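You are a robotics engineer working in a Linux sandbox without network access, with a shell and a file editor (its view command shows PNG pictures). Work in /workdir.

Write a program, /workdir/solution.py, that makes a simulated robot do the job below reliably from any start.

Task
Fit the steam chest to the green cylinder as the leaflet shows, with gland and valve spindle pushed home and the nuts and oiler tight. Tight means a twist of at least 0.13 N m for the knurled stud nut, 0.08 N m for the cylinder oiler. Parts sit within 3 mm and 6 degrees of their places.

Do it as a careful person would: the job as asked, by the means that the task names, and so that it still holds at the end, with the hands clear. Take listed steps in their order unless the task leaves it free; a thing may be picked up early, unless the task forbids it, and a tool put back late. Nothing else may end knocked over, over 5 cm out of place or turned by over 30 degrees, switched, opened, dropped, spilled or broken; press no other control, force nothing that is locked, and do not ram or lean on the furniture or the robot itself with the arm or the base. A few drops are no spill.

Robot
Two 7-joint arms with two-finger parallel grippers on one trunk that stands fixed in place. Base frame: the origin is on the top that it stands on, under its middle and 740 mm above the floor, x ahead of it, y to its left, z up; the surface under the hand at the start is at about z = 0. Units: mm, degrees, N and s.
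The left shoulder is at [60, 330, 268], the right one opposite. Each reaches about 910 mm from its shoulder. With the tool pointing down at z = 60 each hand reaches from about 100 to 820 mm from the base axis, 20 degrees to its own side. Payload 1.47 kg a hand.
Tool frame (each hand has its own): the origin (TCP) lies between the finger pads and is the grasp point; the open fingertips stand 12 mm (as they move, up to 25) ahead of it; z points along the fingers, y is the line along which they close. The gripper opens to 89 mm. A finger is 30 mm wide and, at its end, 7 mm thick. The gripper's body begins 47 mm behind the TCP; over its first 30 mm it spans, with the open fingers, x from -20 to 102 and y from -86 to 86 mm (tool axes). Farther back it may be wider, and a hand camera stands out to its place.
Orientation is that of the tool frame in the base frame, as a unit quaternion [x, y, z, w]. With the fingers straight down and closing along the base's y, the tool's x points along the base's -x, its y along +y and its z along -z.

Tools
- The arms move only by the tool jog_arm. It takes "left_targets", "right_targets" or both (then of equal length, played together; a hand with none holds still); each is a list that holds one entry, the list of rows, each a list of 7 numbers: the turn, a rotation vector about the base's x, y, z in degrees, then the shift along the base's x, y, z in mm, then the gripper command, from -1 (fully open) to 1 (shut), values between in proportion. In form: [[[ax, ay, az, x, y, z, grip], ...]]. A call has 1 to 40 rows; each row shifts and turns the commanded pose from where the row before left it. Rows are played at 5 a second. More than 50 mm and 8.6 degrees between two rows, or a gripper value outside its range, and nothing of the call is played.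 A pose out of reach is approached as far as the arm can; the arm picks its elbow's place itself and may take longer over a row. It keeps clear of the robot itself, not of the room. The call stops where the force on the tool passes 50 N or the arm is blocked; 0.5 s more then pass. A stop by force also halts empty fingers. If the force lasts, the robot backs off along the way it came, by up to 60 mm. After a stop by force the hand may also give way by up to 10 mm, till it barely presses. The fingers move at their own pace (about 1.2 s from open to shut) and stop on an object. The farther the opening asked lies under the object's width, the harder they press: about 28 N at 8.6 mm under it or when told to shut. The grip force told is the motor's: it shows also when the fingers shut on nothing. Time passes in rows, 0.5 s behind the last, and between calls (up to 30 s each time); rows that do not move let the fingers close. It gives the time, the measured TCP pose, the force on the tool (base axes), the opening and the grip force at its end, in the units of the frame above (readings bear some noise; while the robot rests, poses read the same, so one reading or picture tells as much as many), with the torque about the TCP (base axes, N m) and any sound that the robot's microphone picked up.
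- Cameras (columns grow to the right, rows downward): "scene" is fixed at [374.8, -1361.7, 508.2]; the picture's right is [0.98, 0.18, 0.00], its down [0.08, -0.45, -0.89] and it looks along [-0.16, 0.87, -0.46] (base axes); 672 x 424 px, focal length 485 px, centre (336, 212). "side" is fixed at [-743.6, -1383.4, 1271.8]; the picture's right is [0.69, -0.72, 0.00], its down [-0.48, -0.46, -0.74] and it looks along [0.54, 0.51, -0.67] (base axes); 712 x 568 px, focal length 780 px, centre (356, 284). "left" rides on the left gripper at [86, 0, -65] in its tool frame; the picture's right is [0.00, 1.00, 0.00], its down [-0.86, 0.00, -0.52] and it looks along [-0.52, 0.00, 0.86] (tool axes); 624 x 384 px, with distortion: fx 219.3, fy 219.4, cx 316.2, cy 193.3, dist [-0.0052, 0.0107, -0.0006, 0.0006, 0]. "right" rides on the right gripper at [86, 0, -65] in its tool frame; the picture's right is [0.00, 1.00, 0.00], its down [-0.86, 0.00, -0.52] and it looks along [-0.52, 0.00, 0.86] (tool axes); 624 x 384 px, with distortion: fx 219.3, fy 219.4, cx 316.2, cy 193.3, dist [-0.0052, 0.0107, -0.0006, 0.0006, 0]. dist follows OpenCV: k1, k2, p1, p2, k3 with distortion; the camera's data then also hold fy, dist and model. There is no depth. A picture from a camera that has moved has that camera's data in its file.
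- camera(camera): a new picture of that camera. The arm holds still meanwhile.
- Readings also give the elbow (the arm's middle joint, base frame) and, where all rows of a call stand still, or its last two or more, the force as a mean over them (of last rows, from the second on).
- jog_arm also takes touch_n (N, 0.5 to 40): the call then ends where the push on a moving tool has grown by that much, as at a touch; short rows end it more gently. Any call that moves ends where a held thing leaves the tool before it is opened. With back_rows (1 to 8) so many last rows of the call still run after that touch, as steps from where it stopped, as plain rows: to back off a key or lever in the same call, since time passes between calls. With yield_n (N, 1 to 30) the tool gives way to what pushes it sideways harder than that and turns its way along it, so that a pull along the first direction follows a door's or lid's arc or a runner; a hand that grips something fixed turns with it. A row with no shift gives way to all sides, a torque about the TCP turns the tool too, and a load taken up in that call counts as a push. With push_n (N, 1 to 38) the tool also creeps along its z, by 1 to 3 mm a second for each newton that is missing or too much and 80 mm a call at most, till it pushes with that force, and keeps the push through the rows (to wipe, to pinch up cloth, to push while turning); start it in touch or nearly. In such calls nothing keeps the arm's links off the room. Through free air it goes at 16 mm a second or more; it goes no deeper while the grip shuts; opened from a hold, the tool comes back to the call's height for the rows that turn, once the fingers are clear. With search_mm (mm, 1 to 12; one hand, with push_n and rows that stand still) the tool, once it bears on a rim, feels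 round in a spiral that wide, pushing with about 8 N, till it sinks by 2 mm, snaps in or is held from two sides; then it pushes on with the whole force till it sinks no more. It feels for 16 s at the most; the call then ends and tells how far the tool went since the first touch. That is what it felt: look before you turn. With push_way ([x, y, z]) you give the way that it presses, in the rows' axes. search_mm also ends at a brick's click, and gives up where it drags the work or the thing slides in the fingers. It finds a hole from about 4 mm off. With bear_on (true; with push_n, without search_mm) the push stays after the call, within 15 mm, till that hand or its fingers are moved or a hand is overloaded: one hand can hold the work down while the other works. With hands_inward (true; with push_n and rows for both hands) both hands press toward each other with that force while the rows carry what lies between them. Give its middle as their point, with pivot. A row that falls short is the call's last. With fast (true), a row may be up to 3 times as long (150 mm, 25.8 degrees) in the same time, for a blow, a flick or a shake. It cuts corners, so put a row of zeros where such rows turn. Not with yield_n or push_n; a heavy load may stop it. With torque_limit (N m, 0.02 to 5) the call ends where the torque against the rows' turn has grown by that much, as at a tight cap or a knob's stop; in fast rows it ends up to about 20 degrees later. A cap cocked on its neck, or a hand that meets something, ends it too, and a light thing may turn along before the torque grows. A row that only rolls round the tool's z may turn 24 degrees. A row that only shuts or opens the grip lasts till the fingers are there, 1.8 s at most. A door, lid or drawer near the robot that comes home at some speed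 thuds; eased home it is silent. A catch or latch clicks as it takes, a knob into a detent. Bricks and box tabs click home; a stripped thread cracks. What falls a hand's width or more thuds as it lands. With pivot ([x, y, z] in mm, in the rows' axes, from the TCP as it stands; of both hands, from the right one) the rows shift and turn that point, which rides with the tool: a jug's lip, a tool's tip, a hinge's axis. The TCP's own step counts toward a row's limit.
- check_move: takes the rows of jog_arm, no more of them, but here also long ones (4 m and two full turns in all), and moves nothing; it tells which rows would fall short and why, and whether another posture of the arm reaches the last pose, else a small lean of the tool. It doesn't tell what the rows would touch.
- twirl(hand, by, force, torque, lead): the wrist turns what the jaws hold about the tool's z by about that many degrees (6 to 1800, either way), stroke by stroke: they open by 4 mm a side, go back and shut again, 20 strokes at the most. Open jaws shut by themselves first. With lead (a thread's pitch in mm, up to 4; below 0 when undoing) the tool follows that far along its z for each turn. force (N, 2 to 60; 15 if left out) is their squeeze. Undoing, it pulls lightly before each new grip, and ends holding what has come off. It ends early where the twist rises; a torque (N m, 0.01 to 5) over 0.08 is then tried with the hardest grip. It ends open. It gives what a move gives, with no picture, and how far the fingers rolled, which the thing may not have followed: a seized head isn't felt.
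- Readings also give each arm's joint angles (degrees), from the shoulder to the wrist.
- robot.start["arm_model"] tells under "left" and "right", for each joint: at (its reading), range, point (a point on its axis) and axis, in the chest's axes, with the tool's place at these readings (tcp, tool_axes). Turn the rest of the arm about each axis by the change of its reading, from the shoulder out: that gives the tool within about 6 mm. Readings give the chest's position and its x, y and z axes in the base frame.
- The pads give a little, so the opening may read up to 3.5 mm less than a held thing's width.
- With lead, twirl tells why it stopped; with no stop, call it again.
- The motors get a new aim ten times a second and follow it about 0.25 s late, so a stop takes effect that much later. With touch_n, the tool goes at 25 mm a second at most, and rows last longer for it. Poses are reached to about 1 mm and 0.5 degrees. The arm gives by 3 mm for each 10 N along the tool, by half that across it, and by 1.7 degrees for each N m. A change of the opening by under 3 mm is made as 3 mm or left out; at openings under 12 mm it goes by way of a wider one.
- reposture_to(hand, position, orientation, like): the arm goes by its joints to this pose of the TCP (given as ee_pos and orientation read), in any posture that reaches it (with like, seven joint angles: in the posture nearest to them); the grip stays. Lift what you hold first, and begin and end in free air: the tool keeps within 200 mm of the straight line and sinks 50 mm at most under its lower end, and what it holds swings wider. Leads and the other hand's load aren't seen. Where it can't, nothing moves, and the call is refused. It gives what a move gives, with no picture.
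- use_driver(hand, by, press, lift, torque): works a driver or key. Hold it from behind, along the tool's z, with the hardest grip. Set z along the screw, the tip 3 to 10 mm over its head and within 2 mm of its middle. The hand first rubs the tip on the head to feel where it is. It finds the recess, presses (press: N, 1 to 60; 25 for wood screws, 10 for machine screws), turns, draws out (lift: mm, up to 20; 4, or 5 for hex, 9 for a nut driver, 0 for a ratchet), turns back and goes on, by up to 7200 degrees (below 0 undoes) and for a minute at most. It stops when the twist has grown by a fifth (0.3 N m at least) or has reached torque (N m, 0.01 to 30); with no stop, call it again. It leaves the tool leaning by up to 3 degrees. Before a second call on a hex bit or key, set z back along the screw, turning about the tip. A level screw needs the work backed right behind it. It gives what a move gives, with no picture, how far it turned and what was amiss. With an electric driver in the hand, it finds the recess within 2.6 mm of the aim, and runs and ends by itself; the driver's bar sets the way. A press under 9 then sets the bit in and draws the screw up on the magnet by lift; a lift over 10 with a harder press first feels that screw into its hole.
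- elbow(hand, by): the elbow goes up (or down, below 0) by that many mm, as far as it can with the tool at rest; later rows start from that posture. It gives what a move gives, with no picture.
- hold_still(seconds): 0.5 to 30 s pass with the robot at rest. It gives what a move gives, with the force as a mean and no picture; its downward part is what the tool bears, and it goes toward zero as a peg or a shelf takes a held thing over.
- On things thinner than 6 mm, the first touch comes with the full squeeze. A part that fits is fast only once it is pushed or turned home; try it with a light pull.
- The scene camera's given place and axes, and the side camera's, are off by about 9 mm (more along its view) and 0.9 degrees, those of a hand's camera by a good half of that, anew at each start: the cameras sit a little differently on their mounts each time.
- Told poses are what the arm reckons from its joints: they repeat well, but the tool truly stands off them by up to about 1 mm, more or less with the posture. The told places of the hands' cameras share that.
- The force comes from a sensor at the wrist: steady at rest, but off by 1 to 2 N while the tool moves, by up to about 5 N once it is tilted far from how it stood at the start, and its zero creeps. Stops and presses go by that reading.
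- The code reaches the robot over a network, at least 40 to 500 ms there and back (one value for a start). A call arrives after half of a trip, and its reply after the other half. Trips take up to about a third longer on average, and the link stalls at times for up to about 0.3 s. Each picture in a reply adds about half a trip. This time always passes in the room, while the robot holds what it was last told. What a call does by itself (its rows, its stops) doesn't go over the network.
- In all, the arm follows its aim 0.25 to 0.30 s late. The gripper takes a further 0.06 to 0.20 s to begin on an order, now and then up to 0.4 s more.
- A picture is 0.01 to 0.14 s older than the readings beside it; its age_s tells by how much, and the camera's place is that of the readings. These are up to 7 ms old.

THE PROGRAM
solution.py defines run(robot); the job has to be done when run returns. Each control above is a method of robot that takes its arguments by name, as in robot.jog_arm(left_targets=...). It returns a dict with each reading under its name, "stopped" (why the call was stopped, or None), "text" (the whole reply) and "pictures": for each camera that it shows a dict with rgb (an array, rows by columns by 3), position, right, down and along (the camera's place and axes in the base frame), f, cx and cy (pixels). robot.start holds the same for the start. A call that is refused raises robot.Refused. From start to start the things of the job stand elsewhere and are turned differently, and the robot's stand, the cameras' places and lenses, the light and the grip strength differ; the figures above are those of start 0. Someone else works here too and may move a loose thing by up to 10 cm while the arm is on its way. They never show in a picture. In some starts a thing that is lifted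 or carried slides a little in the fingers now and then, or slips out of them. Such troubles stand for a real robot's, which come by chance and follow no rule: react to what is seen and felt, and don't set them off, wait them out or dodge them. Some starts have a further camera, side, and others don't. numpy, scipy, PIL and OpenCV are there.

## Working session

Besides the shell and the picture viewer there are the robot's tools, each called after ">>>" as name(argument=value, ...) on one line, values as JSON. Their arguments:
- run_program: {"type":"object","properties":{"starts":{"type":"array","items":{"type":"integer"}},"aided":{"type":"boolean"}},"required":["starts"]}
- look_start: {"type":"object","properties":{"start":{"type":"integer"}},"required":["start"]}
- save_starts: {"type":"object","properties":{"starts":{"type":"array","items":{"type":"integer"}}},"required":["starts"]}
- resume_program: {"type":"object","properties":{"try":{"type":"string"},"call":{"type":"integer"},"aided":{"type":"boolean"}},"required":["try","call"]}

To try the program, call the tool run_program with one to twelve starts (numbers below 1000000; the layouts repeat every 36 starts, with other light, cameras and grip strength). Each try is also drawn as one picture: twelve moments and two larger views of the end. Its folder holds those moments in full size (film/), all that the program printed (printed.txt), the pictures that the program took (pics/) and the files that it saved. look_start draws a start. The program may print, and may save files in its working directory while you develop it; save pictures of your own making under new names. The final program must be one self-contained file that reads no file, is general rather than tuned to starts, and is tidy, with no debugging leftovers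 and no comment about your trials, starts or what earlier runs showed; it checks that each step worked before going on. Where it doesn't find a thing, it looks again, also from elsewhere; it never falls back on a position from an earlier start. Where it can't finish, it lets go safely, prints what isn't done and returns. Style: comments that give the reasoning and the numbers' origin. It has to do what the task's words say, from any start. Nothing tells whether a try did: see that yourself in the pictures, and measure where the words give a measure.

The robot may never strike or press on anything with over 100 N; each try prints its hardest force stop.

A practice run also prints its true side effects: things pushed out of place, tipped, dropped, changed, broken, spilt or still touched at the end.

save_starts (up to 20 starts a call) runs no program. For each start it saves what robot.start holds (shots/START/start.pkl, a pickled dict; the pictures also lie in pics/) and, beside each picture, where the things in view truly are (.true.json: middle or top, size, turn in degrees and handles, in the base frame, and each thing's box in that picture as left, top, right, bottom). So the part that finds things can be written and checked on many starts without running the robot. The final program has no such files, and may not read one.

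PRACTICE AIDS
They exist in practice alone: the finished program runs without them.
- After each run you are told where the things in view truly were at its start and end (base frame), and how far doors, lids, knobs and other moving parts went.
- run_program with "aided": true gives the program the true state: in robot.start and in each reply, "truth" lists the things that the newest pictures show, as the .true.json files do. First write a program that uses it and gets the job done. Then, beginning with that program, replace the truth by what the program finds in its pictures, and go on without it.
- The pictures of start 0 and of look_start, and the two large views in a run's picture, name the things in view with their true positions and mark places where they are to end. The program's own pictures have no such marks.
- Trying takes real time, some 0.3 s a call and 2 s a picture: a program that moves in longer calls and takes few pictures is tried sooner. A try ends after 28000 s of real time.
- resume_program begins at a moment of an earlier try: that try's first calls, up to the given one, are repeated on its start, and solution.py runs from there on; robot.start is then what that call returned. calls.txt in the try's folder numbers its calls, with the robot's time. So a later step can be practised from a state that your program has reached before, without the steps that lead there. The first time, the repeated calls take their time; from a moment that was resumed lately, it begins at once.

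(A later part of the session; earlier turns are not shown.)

>>> run_program(starts=[5,1,41,37,56,44], aided=true)

```text
start 5: the program ran to its end; ended at 1765 s after 767 calls; force stops 0; side effects: none; picture: runs/044_start5/film.png
truly, at the start (base frame, mm): copper gasket middle [208.0, 308.0, 21.0], turned -84.0 degrees; steam chest middle [375.0, 160.0, 13.0], turned -134.0 degrees; slide valve middle [186.0, 191.0, 11.0], turned 128.0 degrees; brass gland middle [337.0, -248.0, 10.0], turned 81.0 degrees; valve spindle middle [280.0, -324.0, 25.0], turned -91.0 degrees; copper gasket middle [303.0, 318.0, 21.0], turned -84.0 degrees; chest cover middle [332.0, -135.0, 13.0], turned -175.0 degrees; cylinder oiler middle [440.0, -246.0, 12.0], turned 30.0 degrees; knurled stud nut middle [471.0, -3.0, 6.0], turned 140.0 degrees; knurled stud nut middle [140.0, 20.0, 6.0], turned 61.0 degrees; knurled stud nut middle [409.0, 60.0, 6.0], turned -169.0 degrees; knurled stud nut middle [244.0, -230.0, 6.0], turned -122.0 degrees; green cylinder middle [296.0, -4.0, 65.0], turned -90.0 degrees; leaflet middle [610.0, 1.0, 133.0], turned -90.0 degrees; spindle rest middle [280.0, -327.0, 14.0], turned -91.0 degrees; gasket rack middle [255.0, 313.0, 10.0], turned -84.0 degrees
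truly, at the end (base frame, mm): copper gasket middle [296.0, 15.0, 107.0], turned -91.0 degrees; steam chest middle [296.0, 16.0, 93.0], turned -90.0 degrees; slide valve middle [295.0, 14.0, 89.0], turned 90.0 degrees; brass gland middle [295.0, -35.0, 92.0], turned -89.0 degrees; valve spindle middle [295.0, -8.0, 92.0], turned -90.0 degrees; copper gasket middle [296.0, 15.0, 79.0], turned 90.0 degrees; chest cover middle [296.0, 14.0, 121.0], turned -90.0 degrees; cylinder oiler middle [296.0, 14.0, 145.0], turned 166.0 degrees; knurled stud nut middle [274.0, -25.0, 122.0], turned 30.0 degrees; knurled stud nut middle [274.0, 55.0, 122.0], turned -31.0 degrees; knurled stud nut middle [317.0, -25.0, 122.0], turned 169.0 degrees; knurled stud nut middle [317.0, 55.0, 122.0], turned 132.0 degrees; idler gear middle [131.0, -640.0, 19.0], turned -73.0 degrees; steel spoke middle [256.0, 681.0, 22.0], turned 1.0 degrees; steel spoke middle [256.0, 642.0, 22.0], turned 0.0 degrees; steel spoke middle [256.0, 603.0, 22.0], turned -1.0 degrees
3 the chest : the chest slipped out of the fingers 133
done 1765 s; real 2630 cpu 79

start 1: the program ran to its end; ended at 1603 s after 685 calls; force stops 0; side effects: none; picture: runs/044_start1/film.png
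truly, at the start (base frame, mm): copper gasket middle [338.0, 426.0, 21.0], turned -89.0 degrees; steam chest middle [162.0, 66.0, 13.0], turned 41.0 degrees; slide valve middle [220.0, 320.0, 11.0], turned -33.0 degrees; brass gland middle [458.0, -149.0, 10.0], turned 120.0 degrees; valve spindle middle [98.0, -102.0, 25.0], turned -102.0 degrees; copper gasket middle [434.0, 427.0, 21.0], turned -89.0 degrees; chest cover middle [367.0, 289.0, 13.0], turned -88.0 degrees; cylinder oiler middle [342.0, -30.0, 12.0], turned -76.0 degrees; knurled stud nut middle [398.0, -52.0, 6.0], turned -10.0 degrees; knurled stud nut middle [168.0, -207.0, 6.0], turned 66.0 degrees; knurled stud nut middle [186.0, -156.0, 6.0], turned -127.0 degrees; knurled stud nut middle [184.0, -17.0, 6.0], turned 116.0 degrees; green cylinder middle [296.0, 96.0, 65.0], turned -90.0 degrees; gasket rack middle [386.0, 427.0, 10.0], turned -89.0 degrees; leaflet middle [596.0, 157.0, 133.0], turned -91.0 degrees; domed hub cap middle [381.0, 605.0, 12.0], turned -90.0 degrees
truly, at the end (base frame, mm): copper gasket middle [297.0, 117.0, 79.0], turned 90.0 degrees; steam chest middle [296.0, 117.0, 93.0], turned -90.0 degrees; slide valve middle [296.0, 116.0, 89.0], turned 90.0 degrees; brass gland middle [297.0, 67.0, 92.0], turned -90.0 degrees; valve spindle middle [297.0, 93.0, 92.0], turned -90.0 degrees; copper gasket middle [297.0, 116.0, 107.0], turned 91.0 degrees; chest cover middle [295.0, 117.0, 121.0], turned 90.0 degrees; cylinder oiler middle [295.0, 117.0, 145.0], turned 123.0 degrees; knurled stud nut middle [274.0, 156.0, 122.0], turned -126.0 degrees; knurled stud nut middle [317.0, 156.0, 122.0], turned -17.0 degrees; knurled stud nut middle [275.0, 76.0, 122.0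], turned 144.0 degrees; knurled stud nut middle [318.0, 76.0, 122.0], turned 29.0 degrees; steel spoke middle [256.0, 625.0, 22.0], turned 1.0 degrees; spoke rack middle [256.0, 703.0, 10.0], turned -90.0 degrees; idler gear middle [131.0, -540.0, 19.0], turned -73.0 degrees; leaflet middle [425.0, -750.0, 133.0], turned -90.0 degrees
11 nut 4 : the fingers did not close on the nut as they should 536
done 1603 s; real 2132 cpu 116

start 41: the program ran to its end; ended at 681 s after 314 calls; force stops 0; side effects: none; picture: runs/044_start41/film.png
truly, at the start (base frame, mm): copper gasket middle [208.0, 308.0, 21.0], turned -84.0 degrees; steam chest middle [375.0, 160.0, 13.0], turned -134.0 degrees; slide valve middle [186.0, 191.0, 11.0], turned 128.0 degrees; brass gland middle [337.0, -248.0, 10.0], turned 81.0 degrees; valve spindle middle [280.0, -324.0, 25.0], turned -91.0 degrees; copper gasket middle [303.0, 318.0, 21.0], turned -84.0 degrees; chest cover middle [332.0, -135.0, 13.0], turned -175.0 degrees; cylinder oiler middle [440.0, -246.0, 12.0], turned 30.0 degrees; knurled stud nut middle [471.0, -3.0, 6.0], turned 140.0 degrees; knurled stud nut middle [140.0, 20.0, 6.0], turned 61.0 degrees; knurled stud nut middle [409.0, 60.0, 6.0], turned -169.0 degrees; knurled stud nut middle [244.0, -230.0, 6.0], turned -122.0 degrees; green cylinder middle [296.0, -4.0, 65.0], turned -90.0 degrees; leaflet middle [610.0, 1.0, 133.0], turned -90.0 degrees; gasket rack middle [255.0, 313.0, 10.0], turned -84.0 degrees; spindle rest middle [280.0, -327.0, 14.0], turned -91.0 degrees
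truly, at the end (base frame, mm): copper gasket middle [401.0, 176.0, 1.0], turned 150.0 degrees; steam chest middle [296.0, 16.0, 93.0], turned -90.0 degrees; slide valve middle [296.0, 11.0, 89.0], turned 90.0 degrees; brass gland middle [296.0, -34.0, 92.0], turned -89.0 degrees; valve spindle middle [296.0, -7.0, 92.0], turned -90.0 degrees; copper gasket middle [296.0, 15.0, 79.0], turned -90.0 degrees; chest cover middle [332.0, -135.0, 13.0], turned -175.0 degrees; cylinder oiler middle [440.0, -246.0, 12.0], turned 30.0 degrees; knurled stud nut middle [471.0, -3.0, 6.0], turned 140.0 degrees; knurled stud nut middle [140.0, 20.0, 6.0], turned 61.0 degrees; knurled stud nut middle [409.0, 60.0, 6.0], turned -169.0 degrees; knurled stud nut middle [244.0, -230.0, 6.0], turned -122.0 degrees; green cylinder middle [296.0, -4.0, 65.0], turned -90.0 degrees; gasket rack middle [255.0, 313.0, 10.0], turned -84.0 degrees; leaflet middle [610.0, 1.0, 133.0], turned -90.0 degrees; idler gear middle [131.0, -640.0, 19.0], turned -73.0 degrees
6 the second gasket : neither arm can get at the gasket 308
6 the second gasket : neither arm can get at the gasket 311
6 the second gasket : neither arm can get at the gasket 314
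FAIL 6 the second gasket Setback('neither arm can get at the gasket') 681

start 37: the program ran to its end; ended at 216 s after 68 calls; force stops 0; side effects: none; picture: runs/044_start37/film.png
truly, at the start (base frame, mm): copper gasket middle [339.0, 426.0, 21.0], turned -89.0 degrees; steam chest middle [162.0, 66.0, 13.0], turned 41.0 degrees; slide valve middle [220.0, 320.0, 11.0], turned -33.0 degrees; brass gland middle [458.0, -149.0, 10.0], turned 120.0 degrees; valve spindle middle [98.0, -102.0, 25.0], turned -102.0 degrees; copper gasket middle [435.0, 427.0, 21.0], turned -89.0 degrees; chest cover middle [367.0, 289.0, 13.0], turned -88.0 degrees; cylinder oiler middle [342.0, -30.0, 12.0], turned -76.0 degrees; knurled stud nut middle [398.0, -52.0, 6.0], turned -10.0 degrees; knurled stud nut middle [168.0, -207.0, 6.0], turned 66.0 degrees; knurled stud nut middle [186.0, -156.0, 6.0], turned -127.0 degrees; knurled stud nut middle [184.0, -17.0, 6.0], turned 116.0 degrees; leaflet middle [596.0, 157.0, 133.0], turned -91.0 degrees; green cylinder middle [296.0, 96.0, 65.0], turned -90.0 degrees; gasket rack middle [387.0, 426.0, 10.0], turned -89.0 degrees
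truly, at the end (base frame, mm): copper gasket middle [339.0, -163.0, 1.0], turned 120.0 degrees; steam chest middle [162.0, 66.0, 13.0], turned 41.0 degrees; slide valve middle [220.0, 320.0, 11.0], turned -33.0 degrees; brass gland middle [458.0, -149.0, 10.0], turned 120.0 degrees; valve spindle middle [98.0, -102.0, 25.0], turned -102.0 degrees; copper gasket middle [435.0, 427.0, 21.0], turned -89.0 degrees; chest cover middle [367.0, 289.0, 13.0], turned -88.0 degrees; cylinder oiler middle [342.0, -30.0, 12.0], turned -76.0 degrees; knurled stud nut middle [398.0, -52.0, 6.0], turned -10.0 degrees; knurled stud nut middle [168.0, -207.0, 6.0], turned 66.0 degrees; knurled stud nut middle [186.0, -156.0, 6.0], turned -127.0 degrees; knurled stud nut middle [184.0, -17.0, 6.0], turned 116.0 degrees; spindle rest middle [97.0, -105.0, 14.0], turned -102.0 degrees; green cylinder middle [296.0, 96.0, 65.0], turned -90.0 degrees; idler gear middle [131.0, -540.0, 19.0], turned -73.0 degrees; leaflet middle [425.0, -750.0, 133.0], turned -90.0 degrees
1 the first gasket : neither arm can get at the gasket 62
1 the first gasket : neither arm can get at the gasket 65
1 the first gasket : neither arm can get at the gasket 68
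FAIL 1 the first gasket Setback('neither arm can get at the gasket') 216

start 56: the program ran to its end; ended at 1440 s after 767 calls; force stops 0; side effects: none; picture: runs/044_start56/film.png
truly, at the start (base frame, mm): copper gasket middle [363.0, 335.0, 21.0], turned -99.0 degrees; steam chest middle [155.0, 133.0, 13.0], turned -66.0 degrees; slide valve middle [98.0, 30.0, 11.0], turned -113.0 degrees; brass gland middle [333.0, -365.0, 10.0], turned -154.0 degrees; valve spindle middle [290.0, -261.0, 25.0], turned -123.0 degrees; copper gasket middle [458.0, 320.0, 21.0], turned -99.0 degrees; chest cover middle [404.0, 176.0, 13.0], turned -51.0 degrees; cylinder oiler middle [384.0, -57.0, 12.0], turned 120.0 degrees; knurled stud nut middle [364.0, -142.0, 6.0], turned 172.0 degrees; knurled stud nut middle [184.0, -27.0, 6.0], turned 40.0 degrees; knurled stud nut middle [438.0, -174.0, 6.0], turned 119.0 degrees; knurled stud nut middle [119.0, -108.0, 6.0], turned 49.0 degrees; green cylinder middle [296.0, -4.0, 65.0], turned -90.0 degrees; leaflet middle [598.0, 20.0, 133.0], turned -88.0 degrees; gasket rack middle [410.0, 328.0, 10.0], turned -99.0 degrees; spindle rest middle [288.0, -264.0, 14.0], turned -123.0 degrees
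truly, at the end (base frame, mm): copper gasket middle [295.0, 15.0, 79.0], turned 90.0 degrees; steam chest middle [296.0, 14.0, 93.0], turned -90.0 degrees; slide valve middle [296.0, 16.0, 89.0], turned -90.0 degrees; brass gland middle [296.0, -41.0, 92.0], turned -90.0 degrees; valve spindle middle [296.0, -15.0, 93.0], turned -91.0 degrees; copper gasket middle [296.0, 14.0, 107.0], turned 89.0 degrees; chest cover middle [296.0, 15.0, 121.0], turned -90.0 degrees; cylinder oiler middle [296.0, 15.0, 145.0], turned 95.0 degrees; knurled stud nut middle [275.0, 54.0, 122.0], turned 168.0 degrees; knurled stud nut middle [317.0, -26.0, 122.0], turned -47.0 degrees; knurled stud nut middle [318.0, 54.0, 122.0], turned 129.0 degrees; knurled stud nut middle [274.0, -26.0, 122.0], turned -16.0 degrees; steel spoke middle [256.0, 681.0, 22.0], turned 1.0 degrees; idler gear middle [131.0, -640.0, 19.0], turned -73.0 degrees; steel spoke middle [256.0, 642.0, 22.0], turned 0.0 degrees; steel spoke middle [256.0, 603.0, 22.0], turned -1.0 degrees
done 1440 s; real 2051 cpu 72

start 44: the program ran to its end; ended at 1721 s after 862 calls; force stops 0; side effects: none; picture: runs/044_start44/film.png
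truly, at the start (base frame, mm): copper gasket middle [275.0, 238.0, 21.0], turned -79.0 degrees; steam chest middle [409.0, 7.0, 13.0], turned 92.0 degrees; slide valve middle [198.0, 48.0, 11.0], turned -130.0 degrees; brass gland middle [111.0, -86.0, 10.0], turned -71.0 degrees; valve spindle middle [230.0, -211.0, 25.0], turned -79.0 degrees; copper gasket middle [370.0, 256.0, 21.0], turned -79.0 degrees; chest cover middle [92.0, 99.0, 13.0], turned -53.0 degrees; cylinder oiler middle [300.0, -160.0, 12.0], turned 133.0 degrees; knurled stud nut middle [376.0, -71.0, 6.0], turned -110.0 degrees; knurled stud nut middle [266.0, -304.0, 6.0], turned 134.0 degrees; knurled stud nut middle [201.0, -67.0, 6.0], turned -150.0 degrees; knurled stud nut middle [410.0, 145.0, 6.0], turned 152.0 degrees; green cylinder middle [296.0, -4.0, 65.0], turned -90.0 degrees; leaflet middle [575.0, 84.0, 133.0], turned -88.0 degrees; gasket rack middle [322.0, 247.0, 10.0], turned -79.0 degrees; spindle rest middle [230.0, -214.0, 14.0], turned -79.0 degrees
truly, at the end (base frame, mm): copper gasket middle [298.0, 18.0, 79.0], turned 91.0 degrees; steam chest middle [298.0, 18.0, 93.0], turned -89.0 degrees; slide valve middle [298.0, 21.0, 89.0], turned 91.0 degrees; brass gland middle [300.0, -32.0, 92.0], turned -88.0 degrees; valve spindle middle [299.0, -6.0, 92.0], turned -88.0 degrees; copper gasket middle [298.0, 18.0, 107.0], turned 91.0 degrees; chest cover middle [298.0, 18.0, 121.0], turned -89.0 degrees; cylinder oiler middle [298.0, 18.0, 145.0], turned 121.0 degrees; knurled stud nut middle [320.0, -22.0, 122.0], turned 170.0 degrees; knurled stud nut middle [318.0, 58.0, 122.0], turned 122.0 degrees; knurled stud nut middle [275.0, 57.0, 122.0], turned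 -151.0 degrees; knurled stud nut middle [277.0, -23.0, 122.0], turned 152.0 degrees; steel spoke middle [256.0, 681.0, 22.0], turned 1.0 degrees; idler gear middle [131.0, -640.0, 19.0], turned -73.0 degrees; steel spoke middle [256.0, 642.0, 22.0], turned 0.0 degrees; steel spoke middle [256.0, 603.0, 22.0], turned -1.0 degrees
3 the chest : the chest does not stay in its place 239
4 the gland : the fingers did not close on the gland as they should 287
7 the cover : the arm fell short of its aim 417
 recover: the arm fell short of its aim
7 the cover : the fingers met something on the way to the cover 425
done 1721 s; real 2391 cpu 108
```

```bash
cd /workdir; ls; wc -l src/*.py; cat src/a_shapes.py src/b_edges.py
```

```text
dev
pics
runs
shots
solution.py
src
start0
  398 src/a_shapes.py
  285 src/b_edges.py
  258 src/c_find.py
  310 src/d_motion.py
  112 src/e_plan.py
  345 src/f_job.py
  162 src/g_steps.py
 1870 total
"""Fit the steam chest to the green cylinder, as the leaflet shows.

Leaflet order: gasket, slide valve, chest (bore on the piston rod's side), gland, valve
spindle, second gasket, cover, four nuts, oiler.

Everything is found with the two hand cameras. Colour proposes where a part lies; its edges,
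matched to a model of the part, give its pose. Units are mm, degrees, N and N m.
"""
import collections
import functools
import heapq
import itertools

import cv2
import numpy as np
from scipy.ndimage import map_coordinates
from scipy.spatial import ConvexHull
from scipy.spatial.transform import Rotation

# ------------------------------------------------------------------------------------------
# Poses, as 4 x 4 matrices
# ------------------------------------------------------------------------------------------
X, Y, Z = np.eye(3)
inv = np.linalg.inv
norm = np.linalg.norm


def rigid(rotation, xyz):
    m = np.eye(4)
    m[:3, :3], m[:3, 3] = rotation, xyz
    return m


def turn(degrees):
    """The rotation matrix of a rotation vector."""
    return cv2.Rodrigues(np.radians(np.asarray(degrees, float)))[0]


def pose(xyz=(0, 0, 0), yaw=0, pitch=0, roll=0):
    return rigid(turn(yaw * Z) @ turn(pitch * Y) @ turn(roll * X), xyz)


def apply(m, points):
    return np.asarray(points, float) @ m[:3, :3].T + m[:3, 3]


def moved(m, shift=(0, 0, 0), degrees=(0, 0, 0)):
    """A pose shifted, and turned about its own origin, both in the base's axes."""
    return rigid(turn(degrees) @ m[:3, :3], m[:3, 3] + shift)


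def difference(a, b):
    """The shift and the rotation vector that take pose a to pose b."""
    rotation = Rotation.from_matrix(b[:3, :3] @ a[:3, :3].T)
    return b[:3, 3] - a[:3, 3], rotation.as_rotvec(degrees=True)


def angle_between(a, b):
    return np.degrees(np.arccos(np.clip(a @ b / (norm(a) * norm(b)), -1, 1)))


def heading(vector):
    return np.degrees(np.arctan2(vector[1], vector[0]))


def wrap(degrees):
    return (degrees + 180) % 360 - 180


def unit(vectors):
    return vectors / np.maximum(norm(vectors, axis=-1, keepdims=True), 1e-9)


# ------------------------------------------------------------------------------------------
# Shapes
# ------------------------------------------------------------------------------------------
class Shape:
    """A thing's geometry: convex solids (what it fills, hides and looks like, listed from
    the bottom up), sharp edges, and turned surfaces, whose outline depends on the viewer."""

    def __init__(self):
        self.solids = []                # (colour, corners, bounding planes)
        self.edges = np.zeros((0, 6))   # a point on an edge, and the edge's direction there
        self.turned = np.zeros((0, 8))  # a point on an axis, the axis, the radius, its slope
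        self.thickness = 0              # of a thin plate, whose edges have it on their left

    def solid(self, colour, corners):
        corners = np.array(corners, float)
        planes = np.unique(ConvexHull(corners).equations.round(5), axis=0)
        self.solids.append((colour, corners, planes))

    def box(self, colour, xs, ys, zs):
        self.solid(colour, list(itertools.product(xs, ys, zs)))

    def frame(self, colour, outer, inner, zs):
        """A plate with a window; outer and inner are half lengths and half widths."""
        for s in (-1, 1):
            self.box(colour, (-outer[0], outer[0]), (s * inner[1], s * outer[1]), zs)
            self.box(colour, (s * inner[0], s * outer[0]), (-inner[1], inner[1]), zs)

    @staticmethod
    def spokes(axis, count):
        a = 2 * np.pi * np.arange(count)[:, None] / count
        return np.cos(a) * Y + np.sin(a) * np.cross(axis, Y)

    def lathe(self, colour, origin, axis, profile, sides=12, outlined=True):
        """A turned solid about x or z; the profile lists (place along the axis, radius)."""
        for (s0, r0), (s1, r1) in zip(profile, profile[1:]):
            self.solid(colour, np.vstack([origin + s * axis + r * self.spokes(axis, sides)
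                                          for s, r in ((s0, r0), (s1, r1))]))
            if outlined:
                rows = [[*(origin + (s0 + (s1 - s0) * t) * axis), *axis, r0 + (r1 - r0) * t,
                         (r1 - r0) / (s1 - s0)] for t in self.stations(s1 - s0, 2.5)]
                self.turned = np.vstack([self.turned, rows])

    @staticmethod
    def stations(length, spacing):
        count = max(1, int(abs(length) / spacing))
        return (np.arange(count) + 0.5) / count

    def line(self, a, b, spacing=2.5):
        a, b = np.array(a, float), np.array(b, float)
        rows = [[*(a + (b - a) * t), *unit(b - a)] for t in self.stations(norm(b - a), spacing)]
        self.edges = np.vstack([self.edges, rows])

    def rectangle(self, centre, a, b, corner=1.0, spacing=4, sense=1):
        """A level outline of half sizes a and b, less its rounded corners. A hole's outline
        runs the other way round."""
        for out, way, length in ((a * X, Y, b), (b * Y, -X, a), (-a * X, -Y, b), (-b * Y, X, a)):
            half = sense * (length - corner) * way
            self.line(centre + out - half, centre + out + half, spacing)

    def circle(self, centre, axis, radius, count=12):
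        out = self.spokes(axis, count)
        self.edges = np.vstack([self.edges, np.c_[centre + radius * out, np.cross(axis, out)]])

    def corners(self):
        return np.vstack([corners for _, corners, _ in self.solids])

    def spans(self):
        """Each solid's rows in corners."""
        ends = np.cumsum([0] + [len(corners) for _, corners, _ in self.solids])
        return [slice(a, b) for a, b in zip(ends, ends[1:])]

    def middle(self):
        return (self.corners.min(0) + self.corners.max(0)) / 2

    def radius(self):
        return norm(self.corners - self.middle, axis=1).max()

    def skin(self):
        """Points along the solids' edges and diagonals, 4 mm apart (more on long ones)."""
        points = [self.corners]
        for _, corners, _ in self.solids:
            pairs = {pair for face in ConvexHull(corners).simplices
                     for pair in itertools.combinations(sorted(face), 2)}
            for a, b in (corners[list(pair)] for pair in pairs):
                t = self.stations(norm(b - a), max(4, norm(b - a) / 12))
                points.append(a + (b - a) * t[:, None])
        return np.unique(np.vstack(points).round(1), axis=0)

    def outline(self, eye):
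        """Points and directions of all edges, hidden or not, for a viewer at eye."""
        centre, axis = self.turned[:, :3], self.turned[:, 3:6]
        radius, slope = self.turned[:, 6:7], self.turned[:, 7:]
        along = ((eye - centre) * axis).sum(1, keepdims=True)
        across = eye - centre - along * axis
        # The line of sight grazes a cone where the cosine from the viewer's side is this.
        cosine = (radius + slope * along) / np.maximum(norm(across, axis=1, keepdims=True), 1e-6)
        grazed = np.abs(cosine[:, 0]) < 0.95
        sine = np.sqrt(np.maximum(1 - cosine ** 2, 0))
        rows = [self.edges.copy()]
        if self.thickness:
            # Where a thin wall faces the viewer, the plate ends at its lower edge.
            facing = ((eye - self.edges[:, :3]) * np.cross(self.edges[:, 3:], Z)).sum(1) > 0
            rows[0][facing, 2] -= self.thickness
        for s in (-1, 1):
            out = cosine * unit(across) + s * sine * np.cross(axis, unit(across))
            rows.append(np.c_[centre + radius * out, unit(axis + slope * out)][grazed])
        rows = np.vstack(rows)
        return rows[:, :3], rows[:, 3:]

    def hides(self, eye, points, grow):
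        """Which points lie behind the shape, seen from eye, with the shape grown by grow."""
        hidden = np.zeros(len(points), bool)
        for _, _, planes in self.solids:
            outside = planes[:, :3] @ eye + planes[:, 3] - grow
            rate = (points - eye) @ planes[:, :3].T
            rate[np.abs(rate) < 1e-9] = 1e-9
            crossing = -outside / rate
            enters = np.where(rate < 0, crossing, 0).max(1)
            leaves = np.where(rate > 0, crossing, 1).min(1)
            hidden |= np.maximum(enters, 0) < np.minimum(leaves, 1)
        return hidden


# The sizes below were measured in close pictures of the parts (where polished round ones look
# up to 1 mm thinner than they are). Each part's x is the way that the piston rod points once
# it is fitted, and its z is then up.
STUDS = [np.array([x, y, 0.0]) for x, y in ((40, 21.5), (-40, -21.5), (40, -21.5), (-40, 21.5))]
STUD_TOP = 130
SHOULDER = 113          # where a stud's thread ends, and a plate can hang
PLATE = (48, 29)        # half length and half width of the gaskets, the chest and the cover
ORIGIN = np.zeros(3)
COLOURS = [None, "green", "steel", "brass", "copper", "bronze", "wood"]


def cylinder_shape():
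    s = Shape()
    s.box("green", (-60, 60), (-50, 50), (0, 8))
    s.lathe("green", 45 * Z, X, [(-52, 32), (52, 32)], outlined=False)
    for end in (-1, 1):
        s.lathe(None, 45 * Z, X, [(52 * end, 30), (57 * end, 30)], outlined=False)
    s.lathe("brass", 45 * Z, X, [(57, 8), (69, 8)], outlined=False)
    s.lathe("steel", 45 * Z, X, [(69, 4), (100, 4)])
    s.box("green", (-49, 49), (-30, 30), (45, 77))
    s.box("steel", (-49, 49), (-30, 30), (77, 78))
    s.rectangle((0, 0, 78), 49, 30, corner=4)
    for x, half in ((-11, 1.55), (0, 3.2), (11, 1.55)):      # the steam ports
        s.rectangle((x, 0, 78), half, 10, spacing=3)
    for stud in STUDS:
        s.lathe(None, stud, Z, [(78, 2.45), (STUD_TOP - 2, 2.5)], sides=8)
        s.circle(stud + STUD_TOP * Z, Z, 1.5)
    return s


def plate_edges(s, z):
    s.rectangle((0, 0, z), *PLATE, corner=5)
    for stud in STUDS:
        s.circle(stud + z * Z, -Z, 3.2, 12)


def gasket_shape():
    s = Shape()
    s.frame("copper", PLATE, (32, 15), (0, 2))
    plate_edges(s, 2)
    s.rectangle((0, 0, 2), 32.1, 15.15, sense=-1)
    s.thickness = 2
    return s


def valve_shape():
    s = Shape()
    s.box("bronze", (-15, 15), (-14, 14), (0, 11))
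    for side in (-1, 1):
        s.box("bronze", (-15, 15), (4 * side, 14 * side), (11, 22))
        s.line((-13, 14 * side, 22), (13, 14 * side, 22))
        s.line((-11, 4 * side, 22), (11, 4 * side, 22))
        s.line((15 * side, -13, 0), (15 * side, 13, 0))
        s.line((-13, 14 * side, 0), (13, 14 * side, 0))
        for end in (-15, 15):
            s.line((end, 7 * side, 22), (end, 13 * side, 22), 2)
            s.line((end, 14 * side, 2), (end, 14 * side, 20), 4)
    return s


def chest_shape():
    s = Shape()
    s.frame("green", PLATE, (32, 15), (0, 25))
    s.frame("steel", PLATE, (32, 15), (25, 26))
    plate_edges(s, 26)
    s.rectangle((0, 0, 26), 32, 15)
    return s


def gland_shape():
    """The origin is on the axis, at the shoulder between the spigot and the hexagon."""
    s = Shape()
    s.lathe("brass", ORIGIN, X, [(-12, 4.6), (-10, 5.6), (0, 5.6)])
    s.lathe("brass", ORIGIN, X, [(0, 11.5), (13.4, 11.5)], sides=6, outlined=False)
    corners = 11.5 * s.spokes(X, 6)
    for a, b in zip(corners, np.roll(corners, 1, 0)):
        s.line(a + X, a + 12.4 * X)
        s.line(a, b)
        s.line(a + 13.4 * X, b + 13.4 * X)
    s.circle(-12 * X, X, 4.6)
    s.circle(13.4 * X, X, 3.3)
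    return s


def spindle_shape():
    """The origin is on the axis, where the rod meets the head."""
    s = Shape()
    s.lathe("steel", ORIGIN, X, [(-103, 0.6), (-97, 2.6), (0, 2.6)], sides=8)
    s.lathe("steel", ORIGIN, X, [(0, 7.3), (24, 7.3)])
    for x in (0, 24):
        s.circle(x * X, X, 7.3, 24)
    s.circle(-103 * X, X, 0.6, 8)
    return s


def cover_shape():
    s = Shape()
    s.box("green", (-PLATE[0], PLATE[0]), (-PLATE[1], PLATE[1]), (0, 8))
    s.lathe("green", ORIGIN, Z, [(8, 10), (16, 10)], outlined=False)
    s.lathe("brass", ORIGIN, Z, [(16, 3), (25, 3)], sides=8)
    plate_edges(s, 8)
    return s


def nut_shape():
    s = Shape()
    s.lathe("brass", ORIGIN, Z, [(0, 8.8), (12, 8.8)], sides=16)
    s.circle(12 * Z, Z, 8.8, 32)
    s.circle(12 * Z, Z, 2.4, 12)
    return s


def oiler_shape():
    """The origin is at the end of the stem, which screws on to the cover's nipple."""
    s = Shape()
    s.lathe("brass", ORIGIN, Z, [(0, 6), (9.7, 6), (13.8, 11.8), (27, 11.8)])
    s.lathe("brass", ORIGIN, Z, [(27, 12.8), (31, 12.8), (34, 4)])
    s.lathe("brass", ORIGIN, Z, [(34, 2.5), (38, 2.5)], sides=8)
    for z, radius, count in ((0, 6, 16), (13.8, 11.8, 24), (31, 12.8, 24), (38, 2.5, 8)):
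        s.circle(z * Z, Z, radius, count)
    return s


def rack_shape():
    """One gasket's half of the wooden rack, in that gasket's frame."""
    s = Shape()
    s.box("wood", (-38, 38), (-48, 48), (-20, -12))
    for side in (-1, 1):
        s.box("wood", (21 * side, 31 * side), (-48, 48), (-12, 0))
    return s


def rest_shape():
    """The wooden rest, in the frame of the spindle that lies on it."""
    s = Shape()
    s.box("wood", (-93, 7), (-17.5, 17.5), (-25, -15))
    for x in (-78.5, -7.5):
        s.box("wood", (x - 3, x + 3), (-9, 9), (-15, 2))
    return s


def column_shape():
    """An arm's column, or the pole between the two. The hands come from ahead, so the room
    behind it is closed to them as well."""
    s = Shape()
    s.lathe(None, ORIGIN, Z, [(0, 52), (300, 52)], sides=16, outlined=False)
    s.box(None, (-250, 0), (-52, 52), (0, 300))
    return s


SHAPES = {"cylinder": cylinder_shape(), "gasket": gasket_shape(), "valve": valve_shape(),
          "chest": chest_shape(), "gland": gland_shape(), "spindle": spindle_shape(),
          "cover": cover_shape(), "nut": nut_shape(), "oiler": oiler_shape(),
          "rack": rack_shape(), "rest": rest_shape(), "column": column_shape()}

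FULL_OPENING = 89


def tip_reach(opening):
    """How far the fingertips stand ahead of the TCP: they swing on 55 mm links, and are
    12 mm ahead when fully open and 25 mm at the most."""
    return np.sqrt(55 ** 2 - (opening / 2 - 9) ** 2) - 30


@functools.lru_cache(maxsize=None)
def hand_shape(opening, whole=True):
    """The hand in its tool frame; unless whole, only what its own camera can see of it."""
    s = Shape()
    half, tip = opening / 2, tip_reach(opening)
    knuckle = (half + 55 - 0.14 * opening, -35 - 0.37 * opening)
    link = [(half, tip - 42), (half + 17, tip - 42), knuckle, (50, -95), (half / 2, -50)]
    for side in (-1, 1):
        s.box(None, (-15, 15), (side * half, side * (half + 7)), (tip - 42, tip))
        s.box(None, (-12, 12), (side * (half + 7), side * (half + 14)), (tip - 42, tip - 8))
        s.solid(None, [(x, side * y, z) for x in (-15, 15) for y, z in link])
< truncated lines 393-418 >
...oses from their edges
# ------------------------------------------------------------------------------------------
def camera_pose(picture):
    axes = np.array([picture["right"], picture["down"], picture["along"]], float).T
    return rigid(Rotation.from_matrix(axes).as_matrix(), picture["position"])


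def ramp(values, zero, one):
    return np.clip((values - zero) / (one - zero), 0, 1)


class View:
    """A picture from a hand's camera. The arm's current correction of the camera's mount is
    applied whenever the view is used, so earlier views gain from a later calibration."""

    def __init__(self, picture, arm):
        self.arm, self.rgb = arm, picture["rgb"]
        self.told = camera_pose(picture)
        self.tool = self.told @ inv(arm.told_mount)
        self.hand = Thing("hand", self.tool, hand_shape(round(arm.width), False))
        self.focal = np.array([picture["f"], picture.get("fy", picture["f"])], float)
        self.middle = np.array([picture["cx"], picture["cy"]], float)
        self.distortion = np.array(picture.get("dist", np.zeros(5)), float)
        self.size = np.array(self.rgb.shape[1::-1])

    @property
    def camera(self):
        return self.told @ self.arm.mount_error

    def project(self, points):
        """Pixels of points that are given in the camera's frame."""
        depth = np.maximum(points[..., 2], 1.0)
        x, y = np.clip(points[..., 0] / depth, -3, 3), np.clip(points[..., 1] / depth, -3, 3)
        k1, k2, p1, p2, k3 = self.distortion[:5]
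        r = np.minimum(x * x + y * y, 3.5)      # the lens model holds to the picture's corner
        radial = 1 + r * (k1 + r * (k2 + r * k3))
        return np.stack([x * radial + 2 * p1 * x * y + p2 * (r + 2 * x * x),
                         y * radial + 2 * p2 * x * y + p1 * (r + 2 * y * y)],
                        -1) * self.focal + self.middle

    def pixels(self, points):
        return self.project(apply(inv(self.camera), points))

    def inside(self, pixels, border=3):
        return ((pixels >= border) & (pixels < self.size - 1 - border)).all(-1)

    def rays(self, pixels):
        (fx, fy), (cx, cy) = self.focal, self.middle
        flat = cv2.undistortPoints(np.array(pixels, float).reshape(-1, 1, 2), np.array(
            [[fx, 0, cx], [0, fy, cy], [0, 0, 1]]), self.distortion)[:, 0]
        return np.c_[flat, np.ones(len(flat))] @ self.camera[:3, :3].T

    def on_level(self, pixel, z):
        ray, eye = self.rays(pixel)[0], self.camera[:3, 3]
        return eye + ray * (z - eye[2]) / min(ray[2], -1e-3)

    def channels(self):
        """Brightness and two colour differences. Colour counts more, since shadows and
        highlights make edges in brightness that are no edges of a part."""
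        r, g, b = cv2.split(cv2.GaussianBlur(self.rgb.astype(np.float32), (0, 0), 0.6))
        return [(r + g + b) / 3, 1.2 * (r - b), 2 * g - r - b]

    def grain(self):
        """Each pixel's edge as a complex number: twice the angle of its normal, and a size
        that levels off at 1 for a clear edge."""
        smooth = [cv2.GaussianBlur(c, (0, 0), 0.8) for c in self.channels]
        slopes = [cv2.Sobel(c, -1, 1, 0) / 8 + 1j * cv2.Sobel(c, -1, 0, 1) / 8 for c in smooth]
        energy = sum(np.abs(s) ** 2 for s in slopes)
        return sum(s * s for s in slopes) / (energy + 4 * np.sqrt(energy) + 4)

    def colours(self):
        """How much each pixel looks like each material, from 0 to 1. Colours are taken as
        ratios, and against the blue mat's, which cancels the light and the camera's cast."""
        r, g, b = cv2.split(np.log(cv2.GaussianBlur(self.rgb.astype(np.float32), (0, 0), 0.7) + 4))
        features = np.dstack([r - b, 2 * g - r - b, (r + g + b) / 3])
        samples = features[::3, ::3].reshape(-1, 3)
        blue = samples[(samples[:, 0] < -0.12) & (samples[:, 1] < 0.2)]
        if len(blue) > 0.05 * len(samples):
            mat = np.median(blue, 0)
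            for _ in range(3):
                mat = np.median(samples[norm((samples - mat) * (1, 1, 0.2), axis=1) < 0.15], 0)
            self.arm.mat_colour = mat
        warmth, greenness, light = np.moveaxis(features - self.arm.mat_colour, -1, 0)
        hue = greenness / np.maximum(warmth, 0.2)
        green = ramp(greenness - 0.6 * warmth, 0.06, 0.18)
        warm = ramp(warmth, 0.3, 0.5) * (1 - green)
        brown = warm * ramp(hue, 0.32, 0.2) * ramp(hue, -0.16, -0.06)
        return {"mat": ramp(np.hypot(warmth, 1.5 * greenness), 0.2, 0.1),
                "green": green,
                "steel": ramp(warmth, 0.08, 0.17) * ramp(light, -0.25, 0.1) * (1 - warm - green),
                "brass": np.maximum(warm * ramp(hue, 0.14, 0.26),
                                    ramp(light, 0.6, 0.9) * ramp(warmth, 0.35, 0.55)),
                "copper": warm * ramp(hue, -0.02, -0.1),
                "bronze": brown * ramp(warmth, 0.5, 0.8),
                "wood": brown}

    def paint(self, thing, canvas, corner=(0, 0), ink=None):
        """Draw a thing on a canvas whose first pixel is the picture's pixel at corner: in the
        given ink, or else each solid in the number of its colour."""
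        world = apply(thing.pose, thing.shape.corners)
        pixels = (16 * (self.pixels(world) - corner)).astype(np.int32)
        parts = [(world[rows, 2].max().round(), i) for i, rows in enumerate(thing.shape.spans)]
        for _, i in sorted(parts):
            number = COLOURS.index(thing.shape.solids[i][0]) + 1 if ink is None else ink
            cv2.fillConvexPoly(canvas, cv2.convexHull(pixels[thing.shape.spans[i]]), number,
                               shift=4)

    def unhidden(self, others=()):
        """The pixels that neither the hand nor one of the other things covers."""
        canvas = np.zeros(self.rgb.shape[:2], np.uint8)
        self.paint(self.hand, canvas, ink=1)
        canvas = cv2.dilate(canvas, np.ones((13, 9)))   # so near, 1 mm of error is 4 pixels
        for thing in others:
            if apply(inv(self.camera), thing.centre)[2] > 0:
                self.paint(thing, canvas, ink=1)
        return canvas == 0

    def shows(self, points, others=()):
        """Which points are in the picture, and behind neither the hand nor another thing."""
        shows = self.inside(self.pixels(points))
        for other, grow in [(self.hand, 1.0)] + [(other, 0.3) for other in others]:
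            back = inv(other.pose)
            shows &= ~other.shape.hides(apply(back, self.camera[:3, 3]), apply(back, points), grow)
        return shows

    def visible_edges(self, thing, others=()):
        """Points and directions, in the thing's frame, of those of its edges that show."""
        eye = apply(inv(thing.pose), self.camera[:3, 3])
        points, ways = thing.shape.outline(eye)
        shows = ~thing.shape.hides(eye, points, -0.3) & self.shows(
            apply(thing.pose, points), [other for other in others if other is not thing])
        return points[shows], ways[shows]

    def sample(self, colour, points):
        """How much the picture looks like a colour at those of the points that lie in it."""
        pixels = self.pixels(points)
        column, row = pixels[self.inside(pixels)].round().astype(int).T
        return self.colours[colour][row, column]

    def pixels_and_normals(self, at, points, ways):
        pixels = self.pixels(apply(at, points))
        along = unit(self.pixels(apply(at, points + 0.1 * ways)) - pixels)
        return pixels, along[:, ::-1] * (1, -1)

    def edges_near(self, pixels, normals, reach):
        """The offset of the clearest edge within reach along each normal, or NaN."""
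        step = 0.25
        offsets = np.arange(-reach - 0.5, reach + 0.6, step)
        probe = pixels[:, None] + offsets[:, None] * normals[:, None]
        values = np.stack([map_coordinates(c, (probe[..., 1], probe[..., 0]), order=3,
                                           mode="nearest", prefilter=False)
                           for c in self.channels], -1)
        slope, offsets = norm(values[:, 4:] - values[:, :-4], axis=2), offsets[2:-2]
        before, here, after = slope[:, :-2], slope[:, 1:-1], slope[:, 2:]
        peaks = (here >= before) & (here > after) & (here > 4)
        best = (peaks * here * np.exp(-(offsets[1:-1] / reach) ** 2)).argmax(1)
        i = np.arange(len(pixels))
        a, b, c = before[i, best], here[i, best], after[i, best]
        summit = offsets[best + 1] + step * 0.5 * (a - c) / np.minimum(a - 2 * b + c, -1e-6)
        return np.where(peaks[i, best], summit, np.nan)

    def support(self, thing, others=()):
        """The share of a thing's visible edges that the picture bears out within a pixel."""
        points, ways = self.visible_edges(thing, others)
        if len(points) < 8:
            return 0.0
        pixels, normals = self.pixels_and_normals(thing.pose, points, ways)
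        column, row = pixels.round().astype(int).T
        aligned = (self.grain[row, column] * (normals @ (1, -1j)) ** 2).real > 0.15
        return float(np.mean(aligned & (np.abs(self.edges_near(pixels, normals, 2)) < 1)))

    def scan(self, thing, shifts, turns, others=()):
        """Try every shift with every turn (about the thing's middle, in the base's axes) and
        move the thing to where its edges lie best on the picture's. Returns that score."""
        points, ways = self.visible_edges(thing, others)
        if len(points) < 8:
            return 0.0
        keep = np.linspace(0, len(points) - 1, min(len(points), 160)).astype(int)
        points, ways, shifts = points[keep], ways[keep], np.array(shifts, float)
        to_camera, centre, best = inv(self.camera), thing.centre, (-np.inf, None)
        for degrees in turns:
            at = rigid(turn(degrees), centre) @ pose(-centre) @ thing.pose
            normals = self.pixels_and_normals(at, points, ways)[1]
            pixels = self.project(apply(to_camera @ at, points)
                                  + (shifts @ to_camera[:3, :3].T)[:, None])
            column, row = np.moveaxis(np.clip(pixels + 0.5, 0, self.size - 1).astype(int), -1, 0)
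            scores = (self.grain[row, column] * (normals @ (1, -1j)) ** 2).real.mean(1)
            if scores.max() > best[0]:
                best = scores.max(), moved(at, shifts[scores.argmax()])
        thing.pose = best[1]
        return float(best[0])


def lattice(*axes):
    """All sums of multiples of some directions; each is given as (direction, range, step)."""
    lines = [np.arange(-reach, reach + step / 2, step)[:, None] * way for way, reach, step in axes]
    return np.array([sum(parts) for parts in itertools.product(*lines)])


def fit_edges(views, spreads, others=(), reaches=(3, 2, 1.5), mount_spread=None):
    """Move things until their edges lie on the pictures' edges.

    spreads gives for each thing how far it is expected to be off: three shifts and three
    turns in its own axes, or a matrix whose columns are such motions. A fitted part moves
    with the cylinder as well. With mount_spread the camera's mount is corrected too."""
    things = list(spreads)
    starts = [thing.pose for thing in things]
    motions = [np.diag(s) if np.ndim(s) == 1 else np.array(s) for s in spreads.values()]
    arm = views[0].arm
    if mount_spread is not None:
        starts.append(arm.mount_error)
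        motions.append(np.diag(mount_spread))
    ends = np.cumsum([m.shape[1] for m in motions])
    everything = things + [o for o in others if o not in spreads]

    def place(x):
        steps = [motion @ part for motion, part in zip(motions, np.split(x, ends[:-1]))]
        poses = [start @ rigid(turn(step[3:]), step[:3]) for start, step in zip(starts, steps)]
        carried = np.eye(4)
        for thing, start, at in zip(things, starts, poses):
            if thing.kind == "cylinder":
                carried = at @ inv(start)
            thing.pose = at if thing.seat is None else carried @ at
        if mount_spread is not None:
            arm.mount_error = poses[-1]

    def misses(x, matches):
        place(x)
        return np.concatenate([((view.pixels(apply(thing.pose, points)) - found) * normals).sum(1)
                               for view, thing, points, found, normals in matches])

    x = np.zeros(ends[-1])
    for reach in reaches:
        matches = []
        for view, thing in itertools.product(views, things):
            points, ways = view.visible_edges(thing, everything)
            pixels, normals = view.pixels_and_normals(thing.pose, points, ways)
            offsets = view.edges_near(pixels, normals, reach)
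            ok = np.isfinite(offsets)
            matches.append((view, thing, points[ok],
                            pixels[ok] + offsets[ok, None] * normals[ok], normals[ok]))
        miss = misses(x, matches)
        slopes = np.array([(misses(x + 0.01 * e, matches) - miss) / 0.01
                           for e in np.eye(len(x))]).T
        step = np.zeros(len(x))
        for scale in reach * np.array([0.6, 0.4, 0.3, 0.25, 0.25, 0.25]):
            # Neighbouring points share their errors, so each counts as if good to 0.7 pixels.
            weights = 1 / (1 + ((miss + slopes @ step) / scale) ** 2) / 0.7 ** 2
            step = -np.linalg.solve(slopes.T * weights @ slopes + np.eye(len(x)),
                                    slopes.T @ (weights * miss) + x)
        x += step
        place(x)


def calibrate(views, anchor):
    """Correct the camera's mount from views of one thing that lies level on the bench, taken
    with the wrist turned different ways. Returns how well the views then agree with it."""
    arm, rows, seen = views[0].arm, [], []
    guess = anchor.pose
    for view in views:
        copy = anchor.at(guess)
        # The mount is off by up to 15 mm, and so was the camera that found the thing.
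        view.scan(copy, lattice((X, 28, 2), (Y, 28, 2), (Z, 16, 4)), lattice((Z, 4, 4)))
        fit_edges([view], {copy: [3, 3, 3, 1, 1, 3]}, reaches=(4, 3, 2, 1.5))
        if view.support(copy) > 0.5:
            # It seems to lie off its true place by the mount's shift, turned with the camera.
            rows.append(np.c_[np.eye(3)[:, :2], -view.camera[:3, :3]])
            seen.append((view, copy))
    if len(seen) < 3:
        return 0.0
    seeming = np.concatenate([copy.centre - anchor.centre * Z for _, copy in seen])
    x = np.linalg.lstsq(np.vstack(rows), seeming, rcond=0.02)[0]
    arm.mount_error = arm.mount_error @ pose(x[2:])
    anchor.pose = moved(anchor.pose, (*(x[:2] - anchor.centre[:2]), 0),
                        difference(anchor.pose, seen[0][1].pose)[1] * Z)
    views = [view for view, _ in seen]
    fit_edges(views, {anchor: [3, 3, 0, 0, 0, 2]}, reaches=(5, 4, 3, 2, 1.5, 1.5),
              mount_spread=[5, 5, 5, 1, 1, 1])
    return min(view.support(anchor) for view in views)
```

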